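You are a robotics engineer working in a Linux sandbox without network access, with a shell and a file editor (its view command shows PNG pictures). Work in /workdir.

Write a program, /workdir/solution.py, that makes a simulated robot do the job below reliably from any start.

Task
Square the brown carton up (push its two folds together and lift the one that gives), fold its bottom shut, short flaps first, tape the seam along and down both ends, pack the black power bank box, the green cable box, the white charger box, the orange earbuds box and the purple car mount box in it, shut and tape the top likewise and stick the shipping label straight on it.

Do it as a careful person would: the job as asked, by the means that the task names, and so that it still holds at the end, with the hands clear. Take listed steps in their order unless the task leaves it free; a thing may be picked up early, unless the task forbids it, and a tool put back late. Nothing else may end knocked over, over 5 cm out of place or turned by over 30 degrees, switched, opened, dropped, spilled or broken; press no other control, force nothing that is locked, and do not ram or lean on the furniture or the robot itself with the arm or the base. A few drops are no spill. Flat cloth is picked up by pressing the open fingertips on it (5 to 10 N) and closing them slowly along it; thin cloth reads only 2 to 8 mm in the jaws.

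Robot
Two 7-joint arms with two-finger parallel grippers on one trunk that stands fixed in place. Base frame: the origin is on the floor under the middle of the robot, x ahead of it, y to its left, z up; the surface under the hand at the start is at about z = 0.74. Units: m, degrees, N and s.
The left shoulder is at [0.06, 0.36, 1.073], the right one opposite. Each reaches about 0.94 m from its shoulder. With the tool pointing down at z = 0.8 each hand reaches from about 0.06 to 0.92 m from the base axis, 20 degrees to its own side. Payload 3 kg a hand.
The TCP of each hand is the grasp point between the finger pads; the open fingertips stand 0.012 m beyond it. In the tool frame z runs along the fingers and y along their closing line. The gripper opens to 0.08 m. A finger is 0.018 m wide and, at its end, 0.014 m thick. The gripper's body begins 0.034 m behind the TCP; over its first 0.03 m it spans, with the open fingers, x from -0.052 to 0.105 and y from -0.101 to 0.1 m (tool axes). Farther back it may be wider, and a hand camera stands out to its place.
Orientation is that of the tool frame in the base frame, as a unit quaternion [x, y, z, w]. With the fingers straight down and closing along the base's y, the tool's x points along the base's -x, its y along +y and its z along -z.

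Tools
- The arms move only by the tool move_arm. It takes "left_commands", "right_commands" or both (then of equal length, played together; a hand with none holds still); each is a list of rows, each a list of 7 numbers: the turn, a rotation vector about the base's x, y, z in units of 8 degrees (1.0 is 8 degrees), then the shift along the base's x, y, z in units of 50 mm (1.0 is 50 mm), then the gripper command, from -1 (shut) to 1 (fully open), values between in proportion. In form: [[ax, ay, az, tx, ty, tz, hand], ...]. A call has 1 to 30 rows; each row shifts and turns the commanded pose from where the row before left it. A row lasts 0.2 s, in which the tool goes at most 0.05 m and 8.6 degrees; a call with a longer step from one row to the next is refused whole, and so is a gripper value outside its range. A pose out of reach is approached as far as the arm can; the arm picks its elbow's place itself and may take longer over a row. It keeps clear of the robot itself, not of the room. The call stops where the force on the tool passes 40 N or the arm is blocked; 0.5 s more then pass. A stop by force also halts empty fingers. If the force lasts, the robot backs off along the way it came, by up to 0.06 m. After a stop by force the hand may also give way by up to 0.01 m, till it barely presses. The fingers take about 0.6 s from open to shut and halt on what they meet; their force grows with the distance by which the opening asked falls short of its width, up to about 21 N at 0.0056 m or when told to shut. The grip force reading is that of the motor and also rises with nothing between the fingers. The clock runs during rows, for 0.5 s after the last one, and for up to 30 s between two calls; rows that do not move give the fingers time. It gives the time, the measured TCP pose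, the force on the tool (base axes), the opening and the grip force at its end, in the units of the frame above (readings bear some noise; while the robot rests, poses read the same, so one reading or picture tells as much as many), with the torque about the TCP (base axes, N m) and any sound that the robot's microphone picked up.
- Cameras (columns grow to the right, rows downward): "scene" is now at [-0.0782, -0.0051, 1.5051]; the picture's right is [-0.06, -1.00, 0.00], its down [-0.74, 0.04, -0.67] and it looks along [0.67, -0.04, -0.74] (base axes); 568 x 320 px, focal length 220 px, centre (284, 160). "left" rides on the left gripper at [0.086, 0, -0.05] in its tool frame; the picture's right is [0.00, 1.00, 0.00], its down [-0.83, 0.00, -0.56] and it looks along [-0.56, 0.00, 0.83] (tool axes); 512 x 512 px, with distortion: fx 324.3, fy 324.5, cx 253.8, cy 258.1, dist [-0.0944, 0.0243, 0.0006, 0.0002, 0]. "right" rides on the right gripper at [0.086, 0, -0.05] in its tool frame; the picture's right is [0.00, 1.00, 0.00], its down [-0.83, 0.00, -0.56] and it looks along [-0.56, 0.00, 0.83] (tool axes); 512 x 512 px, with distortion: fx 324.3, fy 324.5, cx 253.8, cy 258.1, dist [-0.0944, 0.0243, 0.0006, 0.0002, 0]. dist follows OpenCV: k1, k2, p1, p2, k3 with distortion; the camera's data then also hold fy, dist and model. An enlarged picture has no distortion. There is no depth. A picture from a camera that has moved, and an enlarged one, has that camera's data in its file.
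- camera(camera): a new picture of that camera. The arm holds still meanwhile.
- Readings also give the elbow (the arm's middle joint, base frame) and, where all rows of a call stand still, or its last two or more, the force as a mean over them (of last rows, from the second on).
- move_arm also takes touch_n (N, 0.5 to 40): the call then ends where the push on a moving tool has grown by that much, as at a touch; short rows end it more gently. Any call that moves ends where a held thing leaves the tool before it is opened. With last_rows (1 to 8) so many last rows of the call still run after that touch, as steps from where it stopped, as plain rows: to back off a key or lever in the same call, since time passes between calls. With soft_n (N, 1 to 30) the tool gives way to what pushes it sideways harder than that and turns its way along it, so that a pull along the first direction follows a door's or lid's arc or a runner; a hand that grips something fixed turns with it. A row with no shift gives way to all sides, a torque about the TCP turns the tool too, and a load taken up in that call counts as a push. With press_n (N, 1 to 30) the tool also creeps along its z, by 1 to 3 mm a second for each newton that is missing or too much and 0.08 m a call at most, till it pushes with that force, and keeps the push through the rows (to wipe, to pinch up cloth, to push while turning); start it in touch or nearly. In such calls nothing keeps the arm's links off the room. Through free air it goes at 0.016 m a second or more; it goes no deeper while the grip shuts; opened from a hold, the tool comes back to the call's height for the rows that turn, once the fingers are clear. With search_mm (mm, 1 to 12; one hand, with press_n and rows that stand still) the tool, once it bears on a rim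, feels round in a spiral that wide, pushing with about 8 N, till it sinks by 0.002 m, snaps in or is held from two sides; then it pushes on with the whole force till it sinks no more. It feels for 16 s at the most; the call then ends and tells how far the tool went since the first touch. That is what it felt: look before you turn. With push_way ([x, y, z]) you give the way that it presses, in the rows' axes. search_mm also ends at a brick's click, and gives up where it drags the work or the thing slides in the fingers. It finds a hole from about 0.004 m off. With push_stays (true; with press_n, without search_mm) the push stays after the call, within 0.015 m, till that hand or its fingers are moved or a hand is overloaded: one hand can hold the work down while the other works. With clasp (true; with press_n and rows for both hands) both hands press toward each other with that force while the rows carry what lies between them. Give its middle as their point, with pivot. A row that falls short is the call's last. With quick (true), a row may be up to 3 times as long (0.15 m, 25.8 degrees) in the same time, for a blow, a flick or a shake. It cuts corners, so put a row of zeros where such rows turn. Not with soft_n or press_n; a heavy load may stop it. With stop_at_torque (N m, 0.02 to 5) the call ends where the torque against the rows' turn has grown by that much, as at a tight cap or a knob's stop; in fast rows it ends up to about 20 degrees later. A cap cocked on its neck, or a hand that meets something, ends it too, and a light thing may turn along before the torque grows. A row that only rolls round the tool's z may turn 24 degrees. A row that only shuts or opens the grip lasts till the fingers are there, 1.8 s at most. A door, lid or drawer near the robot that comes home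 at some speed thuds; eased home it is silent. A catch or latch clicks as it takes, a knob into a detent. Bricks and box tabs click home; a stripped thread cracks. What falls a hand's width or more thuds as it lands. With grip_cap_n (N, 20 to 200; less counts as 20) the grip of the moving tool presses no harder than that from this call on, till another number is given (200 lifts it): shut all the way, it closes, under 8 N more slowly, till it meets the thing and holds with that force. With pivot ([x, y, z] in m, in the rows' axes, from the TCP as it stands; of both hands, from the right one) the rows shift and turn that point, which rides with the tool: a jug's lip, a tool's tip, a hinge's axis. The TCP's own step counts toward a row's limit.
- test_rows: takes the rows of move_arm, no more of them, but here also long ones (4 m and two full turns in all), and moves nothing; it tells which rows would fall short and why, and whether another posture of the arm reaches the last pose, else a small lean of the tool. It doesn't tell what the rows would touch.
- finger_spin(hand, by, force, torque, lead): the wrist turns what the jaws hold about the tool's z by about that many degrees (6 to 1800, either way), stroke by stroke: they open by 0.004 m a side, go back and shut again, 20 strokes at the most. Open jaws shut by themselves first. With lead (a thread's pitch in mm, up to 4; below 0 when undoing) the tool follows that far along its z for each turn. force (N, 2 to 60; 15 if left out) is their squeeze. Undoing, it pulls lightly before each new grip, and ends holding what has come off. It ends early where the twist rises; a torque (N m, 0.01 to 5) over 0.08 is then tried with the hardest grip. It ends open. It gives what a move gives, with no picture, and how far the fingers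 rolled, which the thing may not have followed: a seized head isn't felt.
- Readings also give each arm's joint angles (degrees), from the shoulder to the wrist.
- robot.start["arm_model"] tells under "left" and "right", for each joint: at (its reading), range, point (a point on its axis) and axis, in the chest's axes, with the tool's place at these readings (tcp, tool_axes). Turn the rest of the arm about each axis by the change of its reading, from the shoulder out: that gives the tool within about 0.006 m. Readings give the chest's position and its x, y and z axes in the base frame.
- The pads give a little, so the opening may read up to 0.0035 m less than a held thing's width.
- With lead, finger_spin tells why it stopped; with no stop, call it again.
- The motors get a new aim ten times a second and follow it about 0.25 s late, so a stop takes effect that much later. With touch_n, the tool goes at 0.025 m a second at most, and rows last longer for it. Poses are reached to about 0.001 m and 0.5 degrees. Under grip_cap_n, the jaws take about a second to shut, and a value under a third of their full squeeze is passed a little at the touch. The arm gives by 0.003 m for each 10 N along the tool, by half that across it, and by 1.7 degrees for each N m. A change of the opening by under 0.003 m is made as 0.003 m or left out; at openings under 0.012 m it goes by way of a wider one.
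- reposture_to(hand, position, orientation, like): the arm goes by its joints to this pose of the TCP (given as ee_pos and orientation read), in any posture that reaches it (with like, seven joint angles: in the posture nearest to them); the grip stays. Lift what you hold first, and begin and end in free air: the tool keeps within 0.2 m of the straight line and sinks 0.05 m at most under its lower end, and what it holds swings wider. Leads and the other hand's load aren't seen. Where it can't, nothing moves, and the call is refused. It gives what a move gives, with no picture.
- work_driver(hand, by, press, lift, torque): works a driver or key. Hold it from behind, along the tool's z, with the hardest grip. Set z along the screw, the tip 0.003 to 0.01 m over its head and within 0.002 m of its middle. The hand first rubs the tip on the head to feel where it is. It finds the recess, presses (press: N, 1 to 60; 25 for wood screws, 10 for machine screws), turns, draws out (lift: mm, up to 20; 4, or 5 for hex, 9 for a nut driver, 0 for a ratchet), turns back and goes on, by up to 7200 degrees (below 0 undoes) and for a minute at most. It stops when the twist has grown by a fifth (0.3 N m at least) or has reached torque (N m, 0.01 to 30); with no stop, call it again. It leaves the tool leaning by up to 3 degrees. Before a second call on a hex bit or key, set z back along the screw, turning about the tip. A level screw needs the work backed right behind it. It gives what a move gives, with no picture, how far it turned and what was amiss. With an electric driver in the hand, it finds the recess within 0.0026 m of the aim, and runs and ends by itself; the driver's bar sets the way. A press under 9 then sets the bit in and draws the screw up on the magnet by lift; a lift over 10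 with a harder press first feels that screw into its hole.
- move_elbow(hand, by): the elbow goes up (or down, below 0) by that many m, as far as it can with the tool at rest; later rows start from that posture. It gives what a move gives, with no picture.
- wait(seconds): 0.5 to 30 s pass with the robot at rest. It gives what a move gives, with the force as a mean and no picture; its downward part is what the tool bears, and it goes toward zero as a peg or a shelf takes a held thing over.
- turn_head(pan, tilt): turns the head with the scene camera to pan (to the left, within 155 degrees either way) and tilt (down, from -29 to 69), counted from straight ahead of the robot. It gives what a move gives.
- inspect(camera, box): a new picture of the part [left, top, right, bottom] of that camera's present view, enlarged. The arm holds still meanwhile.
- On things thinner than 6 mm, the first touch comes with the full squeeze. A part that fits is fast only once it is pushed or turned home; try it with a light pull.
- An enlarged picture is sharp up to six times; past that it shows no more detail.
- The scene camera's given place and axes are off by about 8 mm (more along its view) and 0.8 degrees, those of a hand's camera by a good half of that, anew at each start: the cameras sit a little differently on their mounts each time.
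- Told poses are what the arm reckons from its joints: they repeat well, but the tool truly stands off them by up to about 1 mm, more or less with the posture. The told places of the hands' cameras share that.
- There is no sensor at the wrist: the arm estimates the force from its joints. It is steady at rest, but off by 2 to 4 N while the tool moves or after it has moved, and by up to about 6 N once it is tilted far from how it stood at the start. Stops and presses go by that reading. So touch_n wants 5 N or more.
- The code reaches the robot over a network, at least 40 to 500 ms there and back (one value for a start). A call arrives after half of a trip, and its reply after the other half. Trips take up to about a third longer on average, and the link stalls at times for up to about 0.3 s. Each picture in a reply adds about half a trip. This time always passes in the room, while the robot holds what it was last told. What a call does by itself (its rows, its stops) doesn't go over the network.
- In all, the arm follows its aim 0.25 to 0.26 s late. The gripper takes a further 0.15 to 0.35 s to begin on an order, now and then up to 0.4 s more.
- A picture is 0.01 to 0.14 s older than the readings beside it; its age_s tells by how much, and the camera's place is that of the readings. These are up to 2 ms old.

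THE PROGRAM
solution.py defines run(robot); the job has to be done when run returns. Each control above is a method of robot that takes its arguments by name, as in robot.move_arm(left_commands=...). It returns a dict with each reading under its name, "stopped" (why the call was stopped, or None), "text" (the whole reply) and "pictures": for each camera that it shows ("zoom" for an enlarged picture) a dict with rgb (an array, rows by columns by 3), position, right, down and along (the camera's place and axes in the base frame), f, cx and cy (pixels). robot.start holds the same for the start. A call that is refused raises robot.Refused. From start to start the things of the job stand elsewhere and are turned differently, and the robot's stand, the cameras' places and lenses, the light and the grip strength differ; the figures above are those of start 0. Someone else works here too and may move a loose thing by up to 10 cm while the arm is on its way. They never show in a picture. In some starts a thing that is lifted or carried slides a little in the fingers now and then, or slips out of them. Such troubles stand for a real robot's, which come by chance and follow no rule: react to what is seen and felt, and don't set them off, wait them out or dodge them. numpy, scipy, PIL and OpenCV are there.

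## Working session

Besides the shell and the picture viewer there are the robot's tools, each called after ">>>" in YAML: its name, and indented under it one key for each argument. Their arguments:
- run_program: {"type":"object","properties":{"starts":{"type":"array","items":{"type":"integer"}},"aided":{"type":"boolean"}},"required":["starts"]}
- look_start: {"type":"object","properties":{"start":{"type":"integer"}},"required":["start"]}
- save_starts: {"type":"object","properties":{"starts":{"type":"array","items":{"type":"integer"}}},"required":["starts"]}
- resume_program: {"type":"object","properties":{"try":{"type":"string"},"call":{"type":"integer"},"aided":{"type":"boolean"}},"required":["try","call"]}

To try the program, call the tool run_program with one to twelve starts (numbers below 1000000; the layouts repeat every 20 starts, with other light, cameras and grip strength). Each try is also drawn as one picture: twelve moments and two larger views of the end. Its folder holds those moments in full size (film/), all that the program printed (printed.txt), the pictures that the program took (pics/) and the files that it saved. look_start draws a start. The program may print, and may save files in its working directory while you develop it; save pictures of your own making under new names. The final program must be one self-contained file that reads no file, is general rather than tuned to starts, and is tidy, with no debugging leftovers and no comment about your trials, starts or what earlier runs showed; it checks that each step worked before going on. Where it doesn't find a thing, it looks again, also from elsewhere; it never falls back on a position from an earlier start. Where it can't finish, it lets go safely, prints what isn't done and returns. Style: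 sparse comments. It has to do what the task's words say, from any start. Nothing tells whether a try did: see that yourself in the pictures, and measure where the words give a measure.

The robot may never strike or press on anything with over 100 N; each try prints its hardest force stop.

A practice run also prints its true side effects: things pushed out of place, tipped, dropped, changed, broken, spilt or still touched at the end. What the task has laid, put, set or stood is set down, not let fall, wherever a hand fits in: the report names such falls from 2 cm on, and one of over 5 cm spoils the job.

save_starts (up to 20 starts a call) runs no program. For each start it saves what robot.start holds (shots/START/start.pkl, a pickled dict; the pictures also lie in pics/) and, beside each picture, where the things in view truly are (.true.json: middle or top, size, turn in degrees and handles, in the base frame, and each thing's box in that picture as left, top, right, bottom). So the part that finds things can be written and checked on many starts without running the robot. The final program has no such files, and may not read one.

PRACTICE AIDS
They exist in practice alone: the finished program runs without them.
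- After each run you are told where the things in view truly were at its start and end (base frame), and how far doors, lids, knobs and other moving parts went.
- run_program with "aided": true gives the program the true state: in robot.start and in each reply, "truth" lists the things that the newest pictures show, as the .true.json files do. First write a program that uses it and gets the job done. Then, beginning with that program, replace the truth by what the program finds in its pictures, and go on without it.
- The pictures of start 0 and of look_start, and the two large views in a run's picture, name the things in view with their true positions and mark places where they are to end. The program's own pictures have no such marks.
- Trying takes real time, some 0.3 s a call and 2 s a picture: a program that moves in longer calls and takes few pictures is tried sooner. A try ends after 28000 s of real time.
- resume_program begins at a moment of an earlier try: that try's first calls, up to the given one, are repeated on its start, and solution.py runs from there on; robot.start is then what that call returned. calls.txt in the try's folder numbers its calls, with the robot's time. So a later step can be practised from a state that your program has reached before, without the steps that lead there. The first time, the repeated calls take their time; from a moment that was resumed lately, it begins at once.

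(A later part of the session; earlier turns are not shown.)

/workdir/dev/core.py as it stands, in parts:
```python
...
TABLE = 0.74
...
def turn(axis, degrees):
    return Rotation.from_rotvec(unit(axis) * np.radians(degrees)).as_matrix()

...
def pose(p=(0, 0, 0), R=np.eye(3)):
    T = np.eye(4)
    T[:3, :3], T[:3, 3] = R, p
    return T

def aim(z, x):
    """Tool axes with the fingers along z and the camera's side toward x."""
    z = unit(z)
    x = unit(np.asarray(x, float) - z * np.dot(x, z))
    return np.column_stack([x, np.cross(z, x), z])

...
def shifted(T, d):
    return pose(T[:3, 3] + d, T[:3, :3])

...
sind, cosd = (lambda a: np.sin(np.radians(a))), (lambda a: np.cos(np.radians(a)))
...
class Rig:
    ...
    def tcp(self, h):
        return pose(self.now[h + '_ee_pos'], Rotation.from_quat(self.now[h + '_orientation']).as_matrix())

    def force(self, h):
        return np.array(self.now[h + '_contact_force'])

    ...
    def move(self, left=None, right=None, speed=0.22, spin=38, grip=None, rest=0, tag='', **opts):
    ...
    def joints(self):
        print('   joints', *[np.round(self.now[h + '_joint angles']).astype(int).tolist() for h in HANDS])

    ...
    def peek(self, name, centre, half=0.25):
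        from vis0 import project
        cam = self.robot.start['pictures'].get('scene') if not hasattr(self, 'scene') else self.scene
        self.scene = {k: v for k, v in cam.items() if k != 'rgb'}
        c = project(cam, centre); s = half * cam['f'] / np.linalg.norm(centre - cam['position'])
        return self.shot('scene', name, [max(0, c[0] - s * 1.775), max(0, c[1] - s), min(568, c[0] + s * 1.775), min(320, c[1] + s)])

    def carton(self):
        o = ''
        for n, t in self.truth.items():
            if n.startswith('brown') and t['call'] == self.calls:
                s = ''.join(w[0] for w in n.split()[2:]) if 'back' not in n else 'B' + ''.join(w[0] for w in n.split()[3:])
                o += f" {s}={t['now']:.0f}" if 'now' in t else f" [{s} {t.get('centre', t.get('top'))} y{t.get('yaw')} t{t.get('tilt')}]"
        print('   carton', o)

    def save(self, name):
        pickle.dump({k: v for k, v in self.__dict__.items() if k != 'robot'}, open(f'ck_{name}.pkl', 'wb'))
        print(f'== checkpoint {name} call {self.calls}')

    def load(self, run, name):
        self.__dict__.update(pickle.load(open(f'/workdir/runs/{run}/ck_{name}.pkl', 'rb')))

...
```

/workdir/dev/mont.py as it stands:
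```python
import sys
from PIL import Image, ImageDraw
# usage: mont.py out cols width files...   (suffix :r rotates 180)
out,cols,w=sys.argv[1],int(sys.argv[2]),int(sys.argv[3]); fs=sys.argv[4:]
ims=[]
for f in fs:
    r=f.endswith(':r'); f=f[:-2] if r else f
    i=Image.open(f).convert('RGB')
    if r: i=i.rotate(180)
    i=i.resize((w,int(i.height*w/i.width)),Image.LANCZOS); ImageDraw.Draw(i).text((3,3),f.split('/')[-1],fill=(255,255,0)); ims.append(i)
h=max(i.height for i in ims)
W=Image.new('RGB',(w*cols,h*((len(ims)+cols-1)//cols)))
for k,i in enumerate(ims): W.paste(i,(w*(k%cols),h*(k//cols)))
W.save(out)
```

>>> resume_program:
  try: "019_start0"
  call: 32
  aided: true

```text
start 0: the program ran to its end; ended at 86 s after 20 calls; force stops 0; side effects: none; picture: runs/020_start0/film.png
truly, at the start (base frame, m): brown carton middle [0.542, 0.046, 0.742], turned -91.0 degrees; black power bank box middle [0.491, 0.25, 0.762], turned -92.0 degrees; brown carton inside top [0.497, 0.046, 0.818], turned -91.0 degrees; green cable box middle [0.576, 0.361, 0.76], turned -92.0 degrees; white charger box middle [0.609, 0.251, 0.765], turned -90.0 degrees; orange earbuds box middle [0.691, 0.361, 0.763], turned -90.0 degrees; purple car mount box middle [0.706, 0.251, 0.765], turned -88.0 degrees; shipping label middle [0.578, -0.502, 0.815], turned -92.0 degrees; picking mat middle [0.591, 0.306, 0.744], turned -90.0 degrees; brown carton back wall middle [0.538, -0.104, 0.751], turned to 178.0 degrees (shut 90.0, open 0.0); brown carton back bottom flap middle [0.45, -0.103, 0.751], turned to 0.0 degrees (shut 90.0, open 0.0); brown carton back top flap middle [0.627, -0.106, 0.751], turned to 0.0 degrees (shut 90.0, open 0.0); brown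 carton left bottom flap middle [0.457, 0.082, 0.748], turned to 0.0 degrees (shut 90.0, open 0.0); brown carton front bottom flap middle [0.453, 0.047, 0.742], turned to 0.0 degrees (shut 90.0, open 0.0); brown carton left wall middle [0.542, 0.081, 0.748], turned to 2.0 degrees (shut 90.0, open 0.0); brown carton front top flap middle [0.63, 0.044, 0.742], turned to 0.0 degrees (shut 90.0, open 0.0)
truly, at the end (base frame, m): brown carton middle [0.54, 0.069, 0.853], turned -90.0 degrees; black power bank box middle [0.491, 0.25, 0.762], turned -92.0 degrees; brown carton inside top [0.495, -0.007, 0.856], turned -90.0 degrees; green cable box middle [0.576, 0.361, 0.76], turned -92.0 degrees; white charger box middle [0.609, 0.251, 0.765], turned -90.0 degrees; purple car mount box middle [0.706, 0.251, 0.765], turned -88.0 degrees; shipping label middle [0.578, -0.502, 0.815], turned -92.0 degrees; brown carton back wall middle [0.539, -0.085, 0.854], turned to 91.8 degrees (shut 90.0, open 0.0); brown carton front top flap middle [0.629, 0.068, 0.853], turned to -0.0 degrees (shut 90.0, open 0.0); brown carton back top flap middle [0.628, -0.085, 0.854], turned to -0.0 degrees (shut 90.0, open 0.0); brown carton front bottom flap middle [0.452, 0.07, 0.853], turned to -0.0 degrees (shut 90.0, open 0.0); brown carton back bottom flap middle [0.45, -0.084, 0.854], turned to -0.0 degrees (shut 90.0, open 0.0); brown carton left wall middle [0.54, -0.004, 0.965], turned to 88.2 degrees (shut 90.0, open 0.0); brown carton left top flap middle [0.625, -0.005, 0.965], turned to 0.0 degrees (shut 90.0, open 0.0); brown carton left bottom flap middle [0.455, -0.004, 0.965], turned to 0.0 degrees (shut 90.0, open 0.0); brown carton right wall middle [0.54, -0.011, 0.742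], turned to 88.2 degrees (shut 90.0, open 0.0)
truly, parts that move: brown carton back wall turns from 90 (shut) to 0 (open) degrees: 178 at the start, 90.1 to 178 on the way, 91.8 at the end; brown carton back bottom flap turns from 90 (shut) to 0 (open) degrees: 0 at the start, 0 to 0 on the way, -0 at the end; brown carton back top flap turns from 90 (shut) to 0 (open) degrees: 0 at the start, 0 to 0 on the way, -0 at the end; brown carton left bottom flap turns from 90 (shut) to 0 (open) degrees: 0 at the start, 0 to 0 on the way, 0 at the end; brown carton front bottom flap turns from 90 (shut) to 0 (open) degrees: 0 at the start, 0 to 0 on the way, -0 at the end; brown carton left wall turns from 90 (shut) to 0 (open) degrees: 2 at the start, 2 to 89.9 on the way, 88.2 at the end; brown carton front top flap turns from 90 (shut) to 0 (open) degrees: 0 at the start, 0 to 0 on the way, -0 at the end; brown carton right wall turns from 90 (shut) to 0 (open) degrees: 68.3 at the start, 68.3 to 89.9 on the way, 88.2 at the end
4, -4.6, -0.6] g40.0/0 
   carton  [ [0.541, 0.065, 0.853] y-90.0 t89] [i [0.496, -0.011, 0.855] y-90.0 tNone] Bw=91 Bbf=-0 Btf=-0 lbf=0 fbf=-0 lw=89 ftf=-0 ltf=0
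#37 t62  | l [0.542, 0.083, 0.893] e[0, 5, -1] 0d F[2.6, 2.9, 3.8] g40.0/0 | r [0.542, -0.104, 0.893] e[0, -2, 0] 0d F[-0.5, -2.7, 1.2] g40.0/0 
#38 t63 p35 o-0.007 | l [0.544, 0.083, 0.893] e[2, 9, 0] 0d F[2.4, 10.8, 2.8] g40.0/0 | r [0.543, -0.104, 0.893] e[1, -5, 0] 1d F[-1.5, -11.1, 0.9] g40.0/0 
#39 t66  | l [0.543, 0.084, 0.924] e[1, 9, 0] 0d F[3.3, 10.9, 1.6] g40.0/0 | r [0.543, -0.104, 0.923] e[1, -5, 0] 0d F[-0.3, -12.8, -0.8] g40.0/0 
   carton  [ [0.541, 0.065, 0.854] y-90.0 t89] [i [0.496, -0.011, 0.856] y-90.0 tNone] Bw=92 Bbf=-0 Btf=-0 lbf=0 fbf=-0 lw=88 ftf=-0 ltf=0
#41 t68  | l [0.543, 0.084, 0.893] e[1, 9, 0] 0d F[2.0, 10.2, 2.1] g40.0/0 | r [0.543, -0.104, 0.894] e[1, -5, 0] 1d F[-0.2, -12.6, 0.8] g40.0/0 
#42 t69  | l [0.541, 0.104, 0.893] e[-1, 2, 0] 0d F[2.0, -1.1, 0.7] g40.0/0 | r [0.541, -0.125, 0.893] e[-1, 1, -1] 0d F[0.3, 1.6, -1.2] g40.0/0 
#43 t72 free | l [0.542, 0.101, 0.895] e[0, 2, 1] 0d F[1.6, -2.8, 2.4] g40.0/0 | r [0.542, -0.122, 0.894] e[0, 1, 0] 0d F[-0.3, -0.4, -0.4] g40.0/0 
#44 t74 p0 o-0.003 | l [0.542, 0.08, 0.895] e[0, 4, 1] 0d F[0.4, 3.3, 6.3] g40.0/0 | r [0.543, -0.102, 0.894] e[1, -2, 0] 0d F[1.0, -5.0, 1.3] g40.0/0 
#45 t76  | l [0.542, 0.08, 0.923] e[0, 5, -1] 0d F[-0.5, 2.7, 1.3] g40.0/0 | r [0.543, -0.102, 0.923] e[1, -2, -1] 0d F[1.2, -4.1, -0.1] g40.0/0 
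   carton  [ [0.541, 0.066, 0.882] y-104.0 t90] [i [0.496, -0.01, 0.883] y-104.0 tNone] Bw=90 Bbf=-0 Btf=-0 lbf=0 fbf=-0 lw=90 ftf=-0 ltf=0
#47 t78  | l [0.542, 0.08, 0.895] e[0, 4, 1] 0d F[3.1, 4.6, 2.7] g40.3/0 | r [0.543, -0.102, 0.894] e[1, -2, 0] 0d F[0.4, -5.0, 0.8] g40.0/0 
#48 t80 p0 o-0.007 | l [0.542, 0.08, 0.895] e[0, 8, 1] 0d F[2.9, 11.0, 3.7] g40.3/1 | r [0.543, -0.102, 0.894] e[1, -6, 0] 0d F[-0.4, -11.7, 2.1] g40.0/0 
#49 t82  | l [0.543, 0.08, 0.923] e[1, 8, -1] 0d F[2.6, 9.6, 2.0] g40.3/0 | r [0.543, -0.101, 0.923] e[1, -6, -1] 0d F[1.3, -11.5, -0.9] g40.0/0 
   carton  [ [0.542, 0.066, 0.882] y-108.0 t90] [i [0.497, -0.01, 0.883] y-108.0 tNone] Bw=90 Bbf=-0 Btf=-0 lbf=0 fbf=-0 lw=90 ftf=-0 ltf=0
#51 t84  | l [0.543, 0.08, 0.894] e[1, 9, 0] 0d F[0.4, 11.2, 5.4] g40.3/0 | r [0.543, -0.102, 0.894] e[1, -6, 0] 0d F[0.7, -11.2, 1.9] g40.0/0 
#52 t86  | l [0.542, 0.101, 0.894] e[0, 2, 0] 0d F[2.3, -2.9, 3.3] g40.0/0 | r [0.542, -0.122, 0.894] e[0, 1, 0] 0d F[-0.3, 1.9, 0.3] g40.0/0
```

```bash
cd /workdir; cut -c1-200 runs/020_start0/printed.txt | head -20
```

```text
#33 t55 free | l [0.542, 0.104, 0.894] e[0, 3, 0] 0d F[3.3, -2.1, 0.6] g40.0/0 | r [0.542, -0.126, 0.893] e[0, 0, 0] 0d F[-0.4, -0.7, -0.1] g40.0/0 
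#34 t57 p35 o-0.003 | l [0.543, 0.084, 0.893] e[1, 5, -1] 0d F[1.6, 2.9, 1.7] g40.0/0 | r [0.542, -0.104, 0.893] e[0, -1, 0] 0d F[-0.7, -5.4, -0.2] g40.0/0 
#35 t60  | l [0.542, 0.083, 0.924] e[0, 5, 0] 0d F[2.4, 3.0, 0.8] g40.0/0 | r [0.542, -0.104, 0.923] e[0, -1, -1] 0d F[-0.4, -4.6, -0.6] g40.0/0 
   carton  [ [0.541, 0.065, 0.853] y-90.0 t89] [i [0.496, -0.011, 0.855] y-90.0 tNone] Bw=91 Bbf=-0 Btf=-0 lbf=0 fbf=-0 lw=89 ftf=-0 ltf=0
#37 t62  | l [0.542, 0.083, 0.893] e[0, 5, -1] 0d F[2.6, 2.9, 3.8] g40.0/0 | r [0.542, -0.104, 0.893] e[0, -2, 0] 0d F[-0.5, -2.7, 1.2] g40.0/0 
#38 t63 p35 o-0.007 | l [0.544, 0.083, 0.893] e[2, 9, 0] 0d F[2.4, 10.8, 2.8] g40.0/0 | r [0.543, -0.104, 0.893] e[1, -5, 0] 1d F[-1.5, -11.1, 0.9] g40.0/0 
#39 t66  | l [0.543, 0.084, 0.924] e[1, 9, 0] 0d F[3.3, 10.9, 1.6] g40.0/0 | r [0.543, -0.104, 0.923] e[1, -5, 0] 0d F[-0.3, -12.8, -0.8] g40.0/0 
   carton  [ [0.541, 0.065, 0.854] y-90.0 t89] [i [0.496, -0.011, 0.856] y-90.0 tNone] Bw=92 Bbf=-0 Btf=-0 lbf=0 fbf=-0 lw=88 ftf=-0 ltf=0
#41 t68  | l [0.543, 0.084, 0.893] e[1, 9, 0] 0d F[2.0, 10.2, 2.1] g40.0/0 | r [0.543, -0.104, 0.894] e[1, -5, 0] 1d F[-0.2, -12.6, 0.8] g40.0/0 
#42 t69  | l [0.541, 0.104, 0.893] e[-1, 2, 0] 0d F[2.0, -1.1, 0.7] g40.0/0 | r [0.541, -0.125, 0.893] e[-1, 1, -1] 0d F[0.3, 1.6, -1.2] g40.0/0 
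#43 t72 free | l [0.542, 0.101, 0.895] e[0, 2, 1] 0d F[1.6, -2.8, 2.4] g40.0/0 | r [0.542, -0.122, 0.894] e[0, 1, 0] 0d F[-0.3, -0.4, -0.4] g40.0/0 
#44 t74 p0 o-0.003 | l [0.542, 0.08, 0.895] e[0, 4, 1] 0d F[0.4, 3.3, 6.3] g40.0/0 | r [0.543, -0.102, 0.894] e[1, -2, 0] 0d F[1.0, -5.0, 1.3] g40.0/0 
#45 t76  | l [0.542, 0.08, 0.923] e[0, 5, -1] 0d F[-0.5, 2.7, 1.3] g40.0/0 | r [0.543, -0.102, 0.923] e[1, -2, -1] 0d F[1.2, -4.1, -0.1] g40.0/0 
   carton  [ [0.541, 0.066, 0.882] y-104.0 t90] [i [0.496, -0.01, 0.883] y-104.0 tNone] Bw=90 Bbf=-0 Btf=-0 lbf=0 fbf=-0 lw=90 ftf=-0 ltf=0
#47 t78  | l [0.542, 0.08, 0.895] e[0, 4, 1] 0d F[3.1, 4.6, 2.7] g40.3/0 | r [0.543, -0.102, 0.894] e[1, -2, 0] 0d F[0.4, -5.0, 0.8] g40.0/0 
#48 t80 p0 o-0.007 | l [0.542, 0.08, 0.895] e[0, 8, 1] 0d F[2.9, 11.0, 3.7] g40.3/1 | r [0.543, -0.102, 0.894] e[1, -6, 0] 0d F[-0.4, -11.7, 2.1] g40.0/0 
#49 t82  | l [0.543, 0.08, 0.923] e[1, 8, -1] 0d F[2.6, 9.6, 2.0] g40.3/0 | r [0.543, -0.101, 0.923] e[1, -6, -1] 0d F[1.3, -11.5, -0.9] g40.0/0 
   carton  [ [0.542, 0.066, 0.882] y-108.0 t90] [i [0.497, -0.01, 0.883] y-108.0 tNone] Bw=90 Bbf=-0 Btf=-0 lbf=0 fbf=-0 lw=90 ftf=-0 ltf=0
#51 t84  | l [0.543, 0.08, 0.894] e[1, 9, 0] 0d F[0.4, 11.2, 5.4] g40.3/0 | r [0.543, -0.102, 0.894] e[1, -6, 0] 0d F[0.7, -11.2, 1.9] g40.0/0 
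#52 t86  | l [0.542, 0.101, 0.894] e[0, 2, 0] 0d F[2.3, -2.9, 3.3] g40.0/0 | r [0.542, -0.122, 0.894] e[0, 1, 0] 0d F[-0.3, 1.9, 0.3] g40.0/0 
```

```bash
cd /workdir; cat > solution.py <<'E'
import sys; sys.path.insert(0,'/workdir/dev')
from core import *
def run(robot):
    b=Rig(robot); b.load('019_start0','stood'); b.verbose=False
    c=np.array([0.54,0,0.87])
    def hand(side,p,out,pitch,a):
        m=np.array([-sind(a),0,cosd(a)])
        z=-(side*Y*cosd(pitch)+m*sind(pitch))
        return pose(np.array(p)+side*Y*(0.0787+out),aim(z,-m))@pose([0.009*np.sign(pitch),0,-0.012])
    for pitch,h in ((35,0.09),(28,0.04),(20,0.04),(12,0.04),(5,0.04),(-12,0.08)):
        def both(z,o):
            K=pose([0.542,-0.011,TABLE+0.114+z])
            return K@hand(1,[0,0,h],o,pitch,0),K@hand(-1,[0,0,h],o,pitch,0)
        b.move(*both(0,0.02),speed=0.1,rest=1,tag='free')
        o=-0.004
        b.move(*both(0,o),speed=0.05,rest=1,tag=f'p{pitch} o{o}')
        b.move(*both(0.02,o),speed=0.04,rest=4)
        b.peek(f'a{pitch}',c,0.2); print(pitch,h,b.truth['brown carton']['centre'],b.truth['brown carton left wall']['now'],b.force('left'),b.force('right'),b.tcp('left')[1,3]-b.tcp('right')[1,3]-0.024*cosd(pitch)-0.018*abs(sind(pitch)))
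        b.move(*both(0,o),speed=0.04,rest=1)
        b.move(*both(0,0.02),speed=0.05,rest=1)
E
```

```text
(no output)
```

>>> resume_program:
  try: "019_start0"
  call: 32
  aided: true

```text
start 0: the program ran to its end; ended at 102 s after 36 calls; force stops 0; side effects: none; picture: runs/021_start0/film.png
truly, at the start (base frame, m): brown carton middle [0.542, 0.046, 0.742], turned -91.0 degrees; black power bank box middle [0.491, 0.25, 0.762], turned -92.0 degrees; brown carton inside top [0.497, 0.046, 0.818], turned -91.0 degrees; green cable box middle [0.576, 0.361, 0.76], turned -92.0 degrees; white charger box middle [0.609, 0.251, 0.765], turned -90.0 degrees; orange earbuds box middle [0.691, 0.361, 0.763], turned -90.0 degrees; purple car mount box middle [0.706, 0.251, 0.765], turned -88.0 degrees; shipping label middle [0.578, -0.502, 0.815], turned -92.0 degrees; picking mat middle [0.591, 0.306, 0.744], turned -90.0 degrees; brown carton back wall middle [0.538, -0.104, 0.751], turned to 178.0 degrees (shut 90.0, open 0.0); brown carton back bottom flap middle [0.45, -0.103, 0.751], turned to 0.0 degrees (shut 90.0, open 0.0); brown carton back top flap middle [0.627, -0.106, 0.751], turned to 0.0 degrees (shut 90.0, open 0.0); brown carton left bottom flap middle [0.457, 0.082, 0.748], turned to 0.0 degrees (shut 90.0, open 0.0); brown carton front bottom flap middle [0.453, 0.047, 0.742], turned to 0.0 degrees (shut 90.0, open 0.0); brown carton left wall middle [0.542, 0.081, 0.748], turned to 2.0 degrees (shut 90.0, open 0.0); brown carton front top flap middle [0.63, 0.044, 0.742], turned to 0.0 degrees (shut 90.0, open 0.0)
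truly, at the end (base frame, m): brown carton middle [0.541, 0.066, 0.853], turned -90.0 degrees; black power bank box middle [0.491, 0.25, 0.762], turned -92.0 degrees; brown carton inside top [0.496, -0.011, 0.856], turned -90.0 degrees; green cable box middle [0.576, 0.361, 0.76], turned -92.0 degrees; white charger box middle [0.609, 0.251, 0.765], turned -90.0 degrees; shipping label middle [0.578, -0.502, 0.815], turned -92.0 degrees; brown carton back wall middle [0.541, -0.088, 0.854], turned to 91.8 degrees (shut 90.0, open 0.0); brown carton left wall middle [0.541, -0.007, 0.965], turned to 88.2 degrees (shut 90.0, open 0.0); brown carton back top flap middle [0.63, -0.087, 0.854], turned to -0.0 degrees (shut 90.0, open 0.0); brown carton back bottom flap middle [0.452, -0.088, 0.854], turned to -0.0 degrees (shut 90.0, open 0.0); brown carton front top flap middle [0.63, 0.066, 0.853], turned to -0.0 degrees (shut 90.0, open 0.0); brown carton front bottom flap middle [0.452, 0.066, 0.853], turned to -0.0 degrees (shut 90.0, open 0.0); brown carton left top flap middle [0.626, -0.007, 0.965], turned to 0.0 degrees (shut 90.0, open 0.0); brown carton left bottom flap middle [0.456, -0.008, 0.965], turned to 0.0 degrees (shut 90.0, open 0.0); brown carton right wall middle [0.541, -0.014, 0.742], turned to 88.2 degrees (shut 90.0, open 0.0); brown carton right top flap middle [0.626, -0.014, 0.742], turned to 0.2 degrees (shut 90.0, open 0.0)
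truly, parts that move: brown carton back wall turns from 90 (shut) to 0 (open) degrees: 178 at the start, 91.3 to 178 on the way, 91.8 at the end; brown carton back bottom flap turns from 90 (shut) to 0 (open) degrees: 0 at the start, 0 to 0 on the way, -0 at the end; brown carton back top flap turns from 90 (shut) to 0 (open) degrees: 0 at the start, 0 to 0 on the way, -0 at the end; brown carton left bottom flap turns from 90 (shut) to 0 (open) degrees: 0 at the start, 0 to 0 on the way, 0 at the end; brown carton front bottom flap turns from 90 (shut) to 0 (open) degrees: 0 at the start, 0 to 0 on the way, -0 at the end; brown carton left wall turns from 90 (shut) to 0 (open) degrees: 2 at the start, 2 to 88.7 on the way, 88.2 at the end; brown carton front top flap turns from 90 (shut) to 0 (open) degrees: 0 at the start, 0 to 0 on the way, -0 at the end; brown carton left top flap turns from 90 (shut) to 0 (open) degrees: 0 at the start, 0 to 0 on the way, 0 at the end
35 0.09 [0.541, 0.065, 0.853] 88.7 [1.7 5.2 1.7] [-1.3 -7.6 -0.5] 0.15661597508274536
28 0.04 [0.54, 0.066, 0.853] 88.3 [1.5 5.7 1.7] [-0.5 -6.7 -0.7] 0.1573587696412397
20 0.04 [0.54, 0.066, 0.853] 88.4 [2.6 4.6 1.6] [-1.  -5.2 -0.6] 0.15759101452127616
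12 0.04 [0.541, 0.066, 0.873] 88.2 [2.2 5.2 2.8] [ 0.2 -6.1 -0.9] 0.15768204714766898
5 0.04 [0.541, 0.066, 0.873] 88.2 [2.1 3.7 1.7] [ 0.3 -5.6  0.1] 0.15752252387634025
-12 0.08 [0.541, 0.065, 0.872] 88.6 [1.1 5.4 1. ] [-0.6 -7.  -0.6] 0.157482047147669
```

```bash
cd /workdir
cat > solution.py <<'E'
import sys; sys.path.insert(0,'/workdir/dev')
from core import *
def run(robot):
    b=Rig(robot); b.load('018_start0','sqd')
    c=np.array([0.54,0,0.87])
    def hand(side,p,out):
        return pose(np.array(p)+side*Y*(0.0787+out+0.012),aim(-side*Y,-X))
    def both(K,ol,orr):
        return K@hand(1,[-0.005,0,0.048],ol),K@hand(-1,[-0.005,0,0.042],orr)
    K=pose([0.542,-0.015,TABLE+0.114])
    l,r=both(K,0.11,0.03)
    b.move([shifted(b.cmd['left'],[0,0.04,0.02]),shifted(l,[0,0,0.05]),l],[shifted(b.cmd['right'],[0,-0.01,0.14]),shifted(r,[0,0,0.05]),r]); b.joints()
    b.peek('a',c,0.2); b.carton()
    b.move(*both(K,0.004,0.004),speed=0.05,rest=2)
    b.move(*both(K,-0.004,-0.004),speed=0.02,rest=3)
    b.peek('b',c,0.2); b.carton()
    W=[both(pose([0.542,-0.015,TABLE+0.114*cosd(a)+0.127*sind(a)+0.015],turn(Y,a)),-0.004,-0.004) for a in np.arange(0,91,7.5)]
    b.move([w[0] for w in W],[w[1] for w in W],speed=0.1,rest=2); b.peek('d',c,0.2); b.carton(); b.joints()
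    K=pose([0.542,-0.015,TABLE+0.127],turn(Y,90))
    b.move(*both(K,-0.004,-0.004),speed=0.03,rest=3)
    b.move(*both(K,0.04,0.04),speed=0.04,rest=3); b.peek('e',c,0.2); b.carton()
    b.save('stood')
    for n,t in b.truth.items():
        if n.startswith('brown') and t['call']==b.calls: print(n[13:],t.get('centre'),t.get('pivot'))
E
```

```text
(no output)
```

>>> resume_program:
  try: "018_start0"
  call: 20
  aided: true

```text
start 0: the program ran to its end; ended at 53 s after 10 calls; force stops 0; side effects: none; picture: runs/022_start0/film.png
truly, at the start (base frame, m): brown carton middle [0.542, 0.046, 0.742], turned -91.0 degrees; black power bank box middle [0.491, 0.25, 0.762], turned -92.0 degrees; brown carton inside top [0.497, 0.046, 0.818], turned -91.0 degrees; green cable box middle [0.576, 0.361, 0.76], turned -92.0 degrees; white charger box middle [0.609, 0.251, 0.765], turned -90.0 degrees; orange earbuds box middle [0.691, 0.361, 0.763], turned -90.0 degrees; purple car mount box middle [0.706, 0.251, 0.765], turned -88.0 degrees; shipping label middle [0.578, -0.502, 0.815], turned -92.0 degrees; picking mat middle [0.591, 0.306, 0.744], turned -90.0 degrees; brown carton back wall middle [0.538, -0.104, 0.751], turned to 178.0 degrees (shut 90.0, open 0.0); brown carton back bottom flap middle [0.45, -0.103, 0.751], turned to 0.0 degrees (shut 90.0, open 0.0); brown carton back top flap middle [0.627, -0.106, 0.751], turned to 0.0 degrees (shut 90.0, open 0.0); brown carton left bottom flap middle [0.457, 0.082, 0.748], turned to 0.0 degrees (shut 90.0, open 0.0); brown carton front bottom flap middle [0.453, 0.047, 0.742], turned to 0.0 degrees (shut 90.0, open 0.0); brown carton left wall middle [0.542, 0.081, 0.748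], turned to 2.0 degrees (shut 90.0, open 0.0); brown carton front top flap middle [0.63, 0.044, 0.742], turned to 0.0 degrees (shut 90.0, open 0.0)
truly, at the end (base frame, m): brown carton middle [0.542, 0.064, 0.866], turned 180.0 degrees; black power bank box middle [0.491, 0.25, 0.762], turned -92.0 degrees; brown carton inside top [0.542, -0.013, 0.911], turned 180.0 degrees; green cable box middle [0.576, 0.361, 0.76], turned -92.0 degrees; white charger box middle [0.609, 0.251, 0.765], turned -90.0 degrees; purple car mount box middle [0.706, 0.251, 0.765], turned -88.0 degrees; shipping label middle [0.578, -0.502, 0.815], turned -92.0 degrees; brown carton back wall middle [0.543, -0.09, 0.866], turned to 89.6 degrees (shut 90.0, open 0.0); brown carton back bottom flap middle [0.543, -0.09, 0.955], turned to -0.0 degrees (shut 90.0, open 0.0); brown carton front bottom flap middle [0.542, 0.064, 0.955], turned to -0.0 degrees (shut 90.0, open 0.0); brown carton back top flap middle [0.543, -0.09, 0.778], turned to -0.0 degrees (shut 90.0, open 0.0); brown carton front top flap middle [0.542, 0.064, 0.778], turned to -0.0 degrees (shut 90.0, open 0.0); brown carton left wall middle [0.654, -0.013, 0.866], turned to 90.4 degrees (shut 90.0, open 0.0); brown carton left bottom flap middle [0.654, -0.013, 0.951], turned to 0.0 degrees (shut 90.0, open 0.0); brown carton left top flap middle [0.654, -0.013, 0.782], turned to 0.0 degrees (shut 90.0, open 0.0); red tape gun middle [0.6, -0.319, 0.769], turned 11.0 degrees
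truly, parts that move: brown carton back wall turns from 90 (shut) to 0 (open) degrees: 178 at the start, 89.4 to 178 on the way, 89.6 at the end; brown carton back bottom flap turns from 90 (shut) to 0 (open) degrees: 0 at the start, 0 to 0 on the way, -0 at the end; brown carton back top flap turns from 90 (shut) to 0 (open) degrees: 0 at the start, 0 to 0 on the way, -0 at the end; brown carton left bottom flap turns from 90 (shut) to 0 (open) degrees: 0 at the start, 0 to 0 on the way, 0 at the end; brown carton front bottom flap turns from 90 (shut) to 0 (open) degrees: 0 at the start, 0 to 0 on the way, -0 at the end; brown carton left wall turns from 90 (shut) to 0 (open) degrees: 2 at the start, 2 to 90.6 on the way, 90.4 at the end; brown carton front top flap turns from 90 (shut) to 0 (open) degrees: 0 at the start, 0 to 0 on the way, -0 at the end; brown carton right wall turns from 90 (shut) to 0 (open) degrees: 68.3 at the start, 68.3 to 68.3 on the way, 68.3 at the end
#21 t39  | l [0.537, 0.189, 0.903] e[0, 3, 1] 0d F[3.1, -1.1, 1.8] g40.0/0 | r [0.537, -0.136, 0.896] e[0, 0, 0] 0d F[0.3, 1.7, 1.8] g40.0/0 
   joints [-32, 33, 29, 129, 77, 79, -67] [-31, 36, 34, 129, 80, 73, -68]
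   carton  [ [0.542, 0.098, 0.845] y-90.0 t68] Bw=112 Bbf=-0 Btf=-0 lbf=0 fbf=-0 lw=68 ftf=-0 ltf=0 rw=68
#23 t42  | l [0.537, 0.083, 0.903] e[0, 3, 1] 0d F[1.2, -1.3, 2.2] g40.0/0 | r [0.537, -0.109, 0.896] e[0, 0, 0] 0d F[-1.2, -0.3, 1.1] g40.0/0 
#24 t44  | l [0.538, 0.077, 0.903] e[1, 6, 1] 0d F[0.1, 4.4, 3.1] g40.3/1 | r [0.538, -0.104, 0.896] e[1, -3, 0] 0d F[-0.7, -5.9, 1.3] g40.0/0 
   carton  [ [0.542, 0.063, 0.853] y-105.0 t90] [i [0.497, -0.013, 0.854] y-105.0 tNone] Bw=90 Bbf=-0 Btf=-0 lbf=0 fbf=-0 lw=90 ftf=-0 ltf=0
#26 t48  | l [0.591, 0.078, 0.887] e[1, 6, 0] 0d F[2.2, 3.4, 1.6] g40.0/0 | r [0.585, -0.104, 0.886] e[1, -3, -1] 0d F[-0.8, -5.2, 1.0] g40.0/0 
   carton  [ [0.542, 0.064, 0.882] y180.0 t91] [i [0.541, -0.013, 0.926] y180.0 tNone] Bw=89 Bbf=-0 Btf=-0 lbf=0 fbf=-0 lw=91 ftf=-0 ltf=0
   joints [-20, 42, 32, 117, 85, 69, 26] [-24, 42, 32, 119, 82, 71, 25]
#28 t50  | l [0.591, 0.077, 0.872] e[1, 6, 0] 0d F[1.8, 3.9, 1.2] g40.0/0 | r [0.584, -0.104, 0.872] e[0, -3, 0] 0d F[0.1, -5.0, 2.4] g40.0/0 
#29 t53  | l [0.59, 0.119, 0.872] e[0, 3, 1] 0d F[3.6, -0.1, 2.9] g40.0/0 | r [0.584, -0.145, 0.872] e[0, 0, 0] 0d F[-0.3, 0.7, 0.7] g40.0/0 
   carton  [ [0.542, 0.064, 0.866] y180.0 t90] [i [0.542, -0.013, 0.911] y180.0 tNone] Bw=90 Bbf=-0 Btf=-0 lbf=0 fbf=-0 lw=90 ftf=-0 ltf=0
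== checkpoint stood call 30
 [0.542, 0.064, 0.866] None
inside None None
back wall [0.543, -0.09, 0.866] [0.433, -0.088, 0.866]
back bottom flap [0.543, -0.09, 0.955] [0.543, -0.09, 0.917]
back top flap [0.543, -0.09, 0.778] [0.543, -0.09, 0.816]
left bottom flap [0.654, -0.013, 0.951] [0.654, -0.013, 0.913]
front bottom flap [0.542, 0.064, 0.955] [0.542, 0.064, 0.917]
left wall [0.654, -0.013, 0.866] [0.653, -0.088, 0.866]
front top flap [0.542, 0.064, 0.778] [0.542, 0.064, 0.816]
left top flap [0.654, -0.013, 0.782] [0.654, -0.013, 0.82]
```

```bash
cd /workdir; python dev/mont.py tmp/m.png 2 560 runs/022_start0/{a,b,d,e}.png
```

```text
(no output)
```

View /workdir/tmp/m.png

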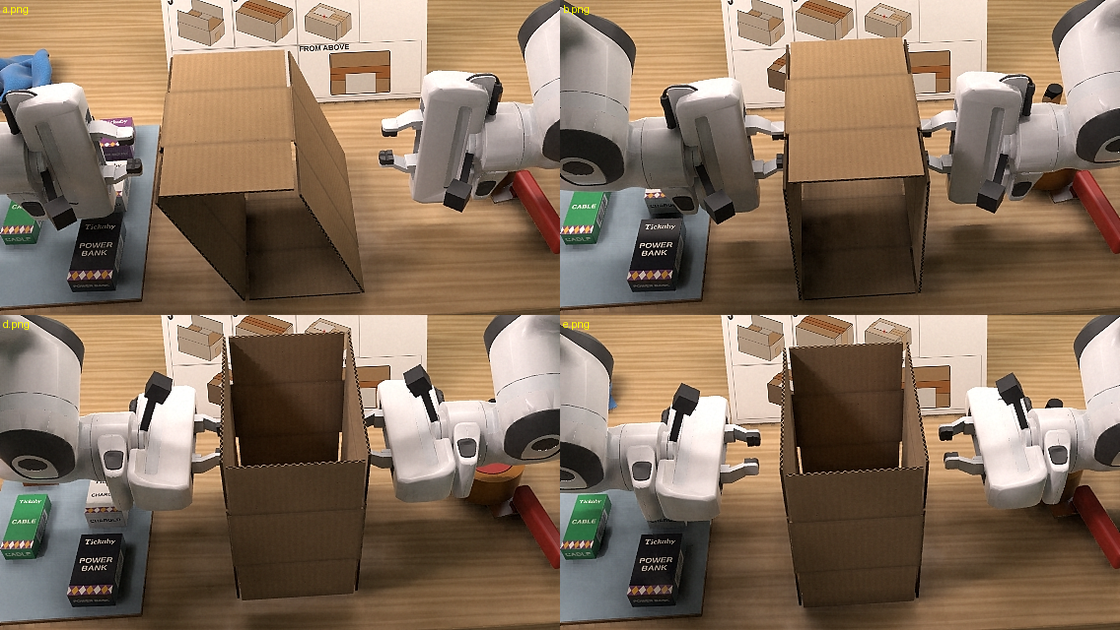

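```bash
cd /workdir
cat > solution.py <<'E'
import sys; sys.path.insert(0,'/workdir/dev')
from core import *
def run(robot):
    b=Rig(robot); b.load('022_start0','stood')
    c=np.array([0.54,0,0.92])
    K=pose([0.542,-0.013,0.913])
    def tip(side,end,x,z):
        return K@pose([end*(0.112-x),side*0.028,z+0.012],aim(-Z,side*Y))
    def arc(side,end,a0,a1,r=0.05):
        return [tip(side,end,r*sind(a)-(0.002+0.014*min(1,(90-a)/15+1e-9) if a<90 else -0.014*min(1,(a-90)/15))*1,r*cosd(a)+0.002*sind(a)) for a in np.linspace(a0,a1,int((a1-a0)/10)+1)]
    b.move([shifted(b.cmd['left'],[0,0.04,0.16]),tip(1,1,-0.03,0.12)],shifted(b.cmd['right'],[0,-0.1,0.15]),grip=dict(left=0,right=0)); b.joints()
    b.move(tip(1,1,-0.03,0.05),speed=0.1)
    b.move(arc(1,1,0,90),speed=0.08,rest=5,tag='90'); b.peek('a',c,0.2); b.carton()
    b.move(shifted(b.cmd['left'],[0,0,0.09]),speed=0.1,rest=3); b.peek('b',c,0.2); b.carton()
    b.move(arc(1,1,60,112,0.04),speed=0.08,rest=5,tag='112'); b.peek('c',c,0.2); b.carton()
    b.move(shifted(b.cmd['left'],[0,0,0.11]),speed=0.1,rest=3); b.peek('d',c,0.2); b.carton()
    b.save('flap1')
E
```

```text
(no output)
```

>>> resume_program:
  try: "022_start0"
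  call: 30
  aided: true

```text
start 0: the program ran to its end; ended at 74 s after 10 calls; force stops 1, the hardest at 43 N; side effects: none; picture: runs/023_start0/film.png
truly, at the start (base frame, m): brown carton middle [0.542, 0.046, 0.742], turned -91.0 degrees; black power bank box middle [0.491, 0.25, 0.762], turned -92.0 degrees; brown carton inside top [0.497, 0.046, 0.818], turned -91.0 degrees; green cable box middle [0.576, 0.361, 0.76], turned -92.0 degrees; white charger box middle [0.609, 0.251, 0.765], turned -90.0 degrees; orange earbuds box middle [0.691, 0.361, 0.763], turned -90.0 degrees; purple car mount box middle [0.706, 0.251, 0.765], turned -88.0 degrees; shipping label middle [0.578, -0.502, 0.815], turned -92.0 degrees; picking mat middle [0.591, 0.306, 0.744], turned -90.0 degrees; brown carton back wall middle [0.538, -0.104, 0.751], turned to 178.0 degrees (shut 90.0, open 0.0); brown carton back bottom flap middle [0.45, -0.103, 0.751], turned to 0.0 degrees (shut 90.0, open 0.0); brown carton back top flap middle [0.627, -0.106, 0.751], turned to 0.0 degrees (shut 90.0, open 0.0); brown carton left bottom flap middle [0.457, 0.082, 0.748], turned to 0.0 degrees (shut 90.0, open 0.0); brown carton front bottom flap middle [0.453, 0.047, 0.742], turned to 0.0 degrees (shut 90.0, open 0.0); brown carton left wall middle [0.542, 0.081, 0.748], turned to 2.0 degrees (shut 90.0, open 0.0); brown carton front top flap middle [0.63, 0.044, 0.742], turned to 0.0 degrees (shut 90.0, open 0.0)
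truly, at the end (base frame, m): brown carton middle [0.481, 0.057, 0.866], turned -176.0 degrees; black power bank box middle [0.491, 0.25, 0.762], turned -92.0 degrees; brown carton inside top [0.487, -0.019, 0.911], turned -176.0 degrees; green cable box middle [0.576, 0.361, 0.76], turned -92.0 degrees; white charger box middle [0.609, 0.251, 0.765], turned -90.0 degrees; orange earbuds box middle [0.691, 0.361, 0.763], turned -90.0 degrees; purple car mount box middle [0.706, 0.251, 0.765], turned -88.0 degrees; shipping label middle [0.578, -0.502, 0.815], turned -92.0 degrees; brown carton left bottom flap middle [0.566, -0.012, 0.938], turned to 49.4 degrees (shut 90.0, open 0.0); brown carton front bottom flap middle [0.481, 0.057, 0.955], turned to -0.3 degrees (shut 90.0, open 0.0); brown carton left wall middle [0.595, -0.012, 0.866], turned to 87.6 degrees (shut 90.0, open 0.0); brown carton back bottom flap middle [0.486, -0.096, 0.955], turned to -0.0 degrees (shut 90.0, open 0.0); brown carton back wall middle [0.486, -0.096, 0.866], turned to 92.4 degrees (shut 90.0, open 0.0); brown carton left top flap middle [0.595, -0.012, 0.782], turned to 0.0 degrees (shut 90.0, open 0.0); brown carton right bottom flap middle [0.372, -0.028, 0.951], turned to 0.0 degrees (shut 90.0, open 0.0); red tape gun middle [0.6, -0.319, 0.769], turned 11.0 degrees
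truly, parts that move: brown carton back wall turns from 90 (shut) to 0 (open) degrees: 178 at the start, 89.4 to 178 on the way, 92.4 at the end; brown carton back bottom flap turns from 90 (shut) to 0 (open) degrees: 0 at the start, 0 to 0 on the way, -0 at the end; brown carton back top flap turns from 90 (shut) to 0 (open) degrees: 0 at the start, 0 to 1.5 on the way, 1.5 at the end; brown carton left bottom flap turns from 90 (shut) to 0 (open) degrees: 0 at the start, 0 to 92.7 on the way, 49.4 at the end; brown carton front bottom flap turns from 90 (shut) to 0 (open) degrees: 0 at the start, -0.3 to 0 on the way, -0.3 at the end; brown carton left wall turns from 90 (shut) to 0 (open) degrees: 2 at the start, 2 to 90.6 on the way, 87.6 at the end; brown carton front top flap turns from 90 (shut) to 0 (open) degrees: 0 at the start, -1.4 to 0 on the way, -1.4 at the end; brown carton right wall turns from 90 (shut) to 0 (open) degrees: 68.3 at the start, 68.3 to 90.4 on the way, 90.4 at the end
#31 t59  | l [0.684, 0.017, 1.045] e[0, 2, 0] 0d F[0.5, -2.5, 0.2] g0.0/17 | r [0.584, -0.245, 1.022] e[0, 1, 0] 0d F[-0.5, 0.4, 0.1] g0.0/16 
   joints [3, 36, 35, 78, -21, 73, -51] [-38, 21, 29, 124, 76, 89, 38]
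#32 t61  | l [0.684, 0.017, 0.974] e[0, 2, -1] 0d F[3.0, -1.6, 1.8] g0.0/17 
#33 t64 90 | l [0.61, 0.014, 0.952] e[6, -1, 25] 1d F[2.2, -1.1, 7.6] g0.0/0 {'stopped': 'stopped in row 12 (left hand): the force on the tool passed its limit at 43 N (the reading'}
   carton  [ [0.483, 0.056, 0.866] y-176.0 t90] [i [0.488, -0.02, 0.911] y-176.0 tNone] Bw=93 Bbf=-0 lbf=15 fbf=-0 lw=87 ftf=-1 ltf=0 rbf=0
#35 t67  | l [0.611, 0.015, 1.042] e[1, 0, 0] 0d F[1.2, -2.4, 1.6] g0.0/0 
   carton  [ [0.48, 0.056, 0.866] y-176.0 t90] [i [0.485, -0.02, 0.911] y-176.0 tNone] Bw=93 Bbf=-0 lbf=8 fbf=-0 lw=87 ltf=0 rbf=0
#37 t71 112 | l [0.606, 0.014, 0.926] e[3, -1, 14] 1d F[3.4, -1.8, 27.4] g0.0/0 
   carton  [ [0.49, 0.056, 0.874] y-176.0 t90] [i [0.499, -0.02, 0.919] y-176.0 tNone] Bw=92 Bbf=-0 Btf=2 lbf=93 fbf=-0 lw=88 ftf=-1 ltf=0
#39 t74  | l [0.603, 0.016, 1.021] e[0, 1, -1] 0d F[1.3, -1.8, 2.2] g0.0/0 
   carton  [ [0.481, 0.057, 0.866] y-176.0 t90] [i [0.487, -0.019, 0.911] y-176.0 tNone] Bw=92 Bbf=-0 lbf=49 fbf=-0 lw=88 ltf=0 rbf=0
== checkpoint flap1 call 40
```

```bash
cd /workdir; python dev/mont.py tmp/m.png 2 560 runs/023_start0/{a,b,c,d}.png
```

```text
(no output)
```

View /workdir/tmp/m.png

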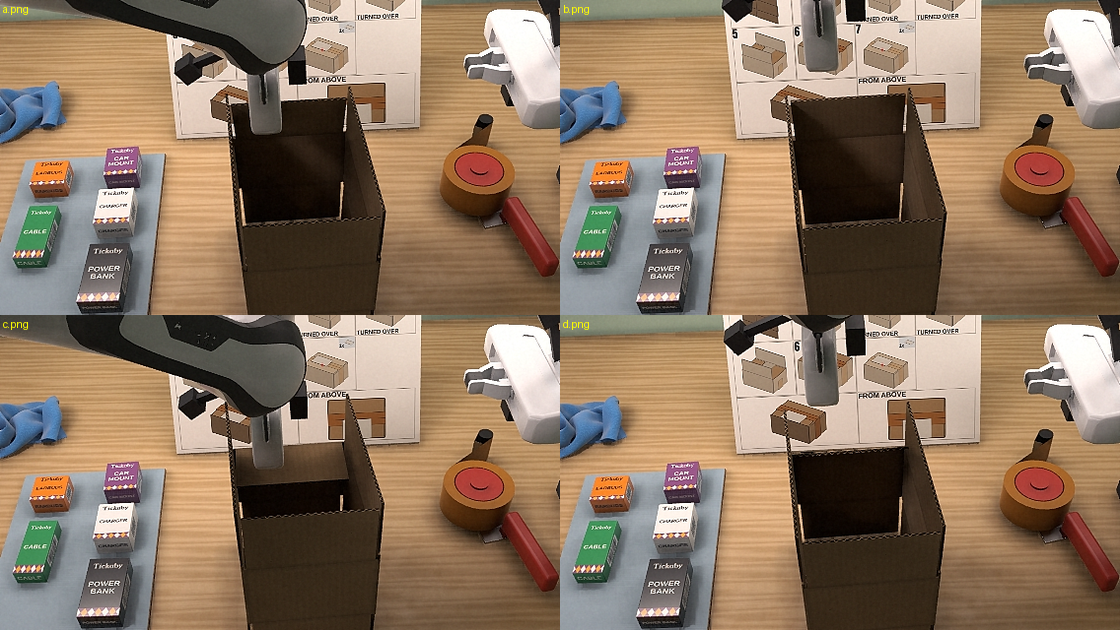

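```bash
cd /workdir
cat > solution.py <<'E'
import sys; sys.path.insert(0,'/workdir/dev')
from core import *
def run(robot):
    b=Rig(robot); b.load('022_start0','stood')
    c=np.array([0.54,0,0.92])
    K=pose([0.542,-0.013,0.913])
    def cross(end,x,z,tilt=20):
        out=end*X
        return K@pose([end*(0.112-x),0,z],aim(-Z*cosd(tilt)-out*sind(tilt),out))@pose([0.009,0,-0.012])
    def pair(x,z): return cross(1,x,z),cross(-1,x,z)
    l,r=pair(-0.03,0.13)
    b.move([shifted(b.cmd['left'],[0,0.04,0.18]),l],[shifted(b.cmd['right'],[0,-0.04,0.18]),r],grip=dict(left=0.02,right=0.02)); b.joints()
    W=[pair(-0.025,0.062)]+[pair(0.066*sind(a)-0.002,0.066*cosd(a)+0.002) for a in (0,15,30,40,48)]
    b.move([w[0] for w in W],[w[1] for w in W],speed=0.08,rest=5); b.peek('a',c,0.2); b.carton()
    b.move(l,shifted(r,[0,-0.25,0.02])if 0 else r,speed=0.15); b.move(None,shifted(r,[0.1,-0.3,0])); b.peek('b',c,0.2); b.carton()
    b.save('half')
    def tip(side,end,x,z):
        return K@pose([end*(0.112-x),side*0.028,z+0.012],aim(-Z,side*Y))
    for end in (1,-1):
        b.move(tip(1,end,0.025,0.10),grip=dict(left=0))
        b.move([tip(1,end,0.025,0.06),tip(1,end,0.04,0.02),tip(1,end,0.04,-0.005)],speed=0.06,rest=5,touch_n=12); b.peek(f'c{end}',c,0.2); b.carton()
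        b.move(tip(1,end,0.04,0.10)); b.peek(f'd{end}',c,0.2); b.carton()
    b.save('shorts')
E
```

```text
(no output)
```

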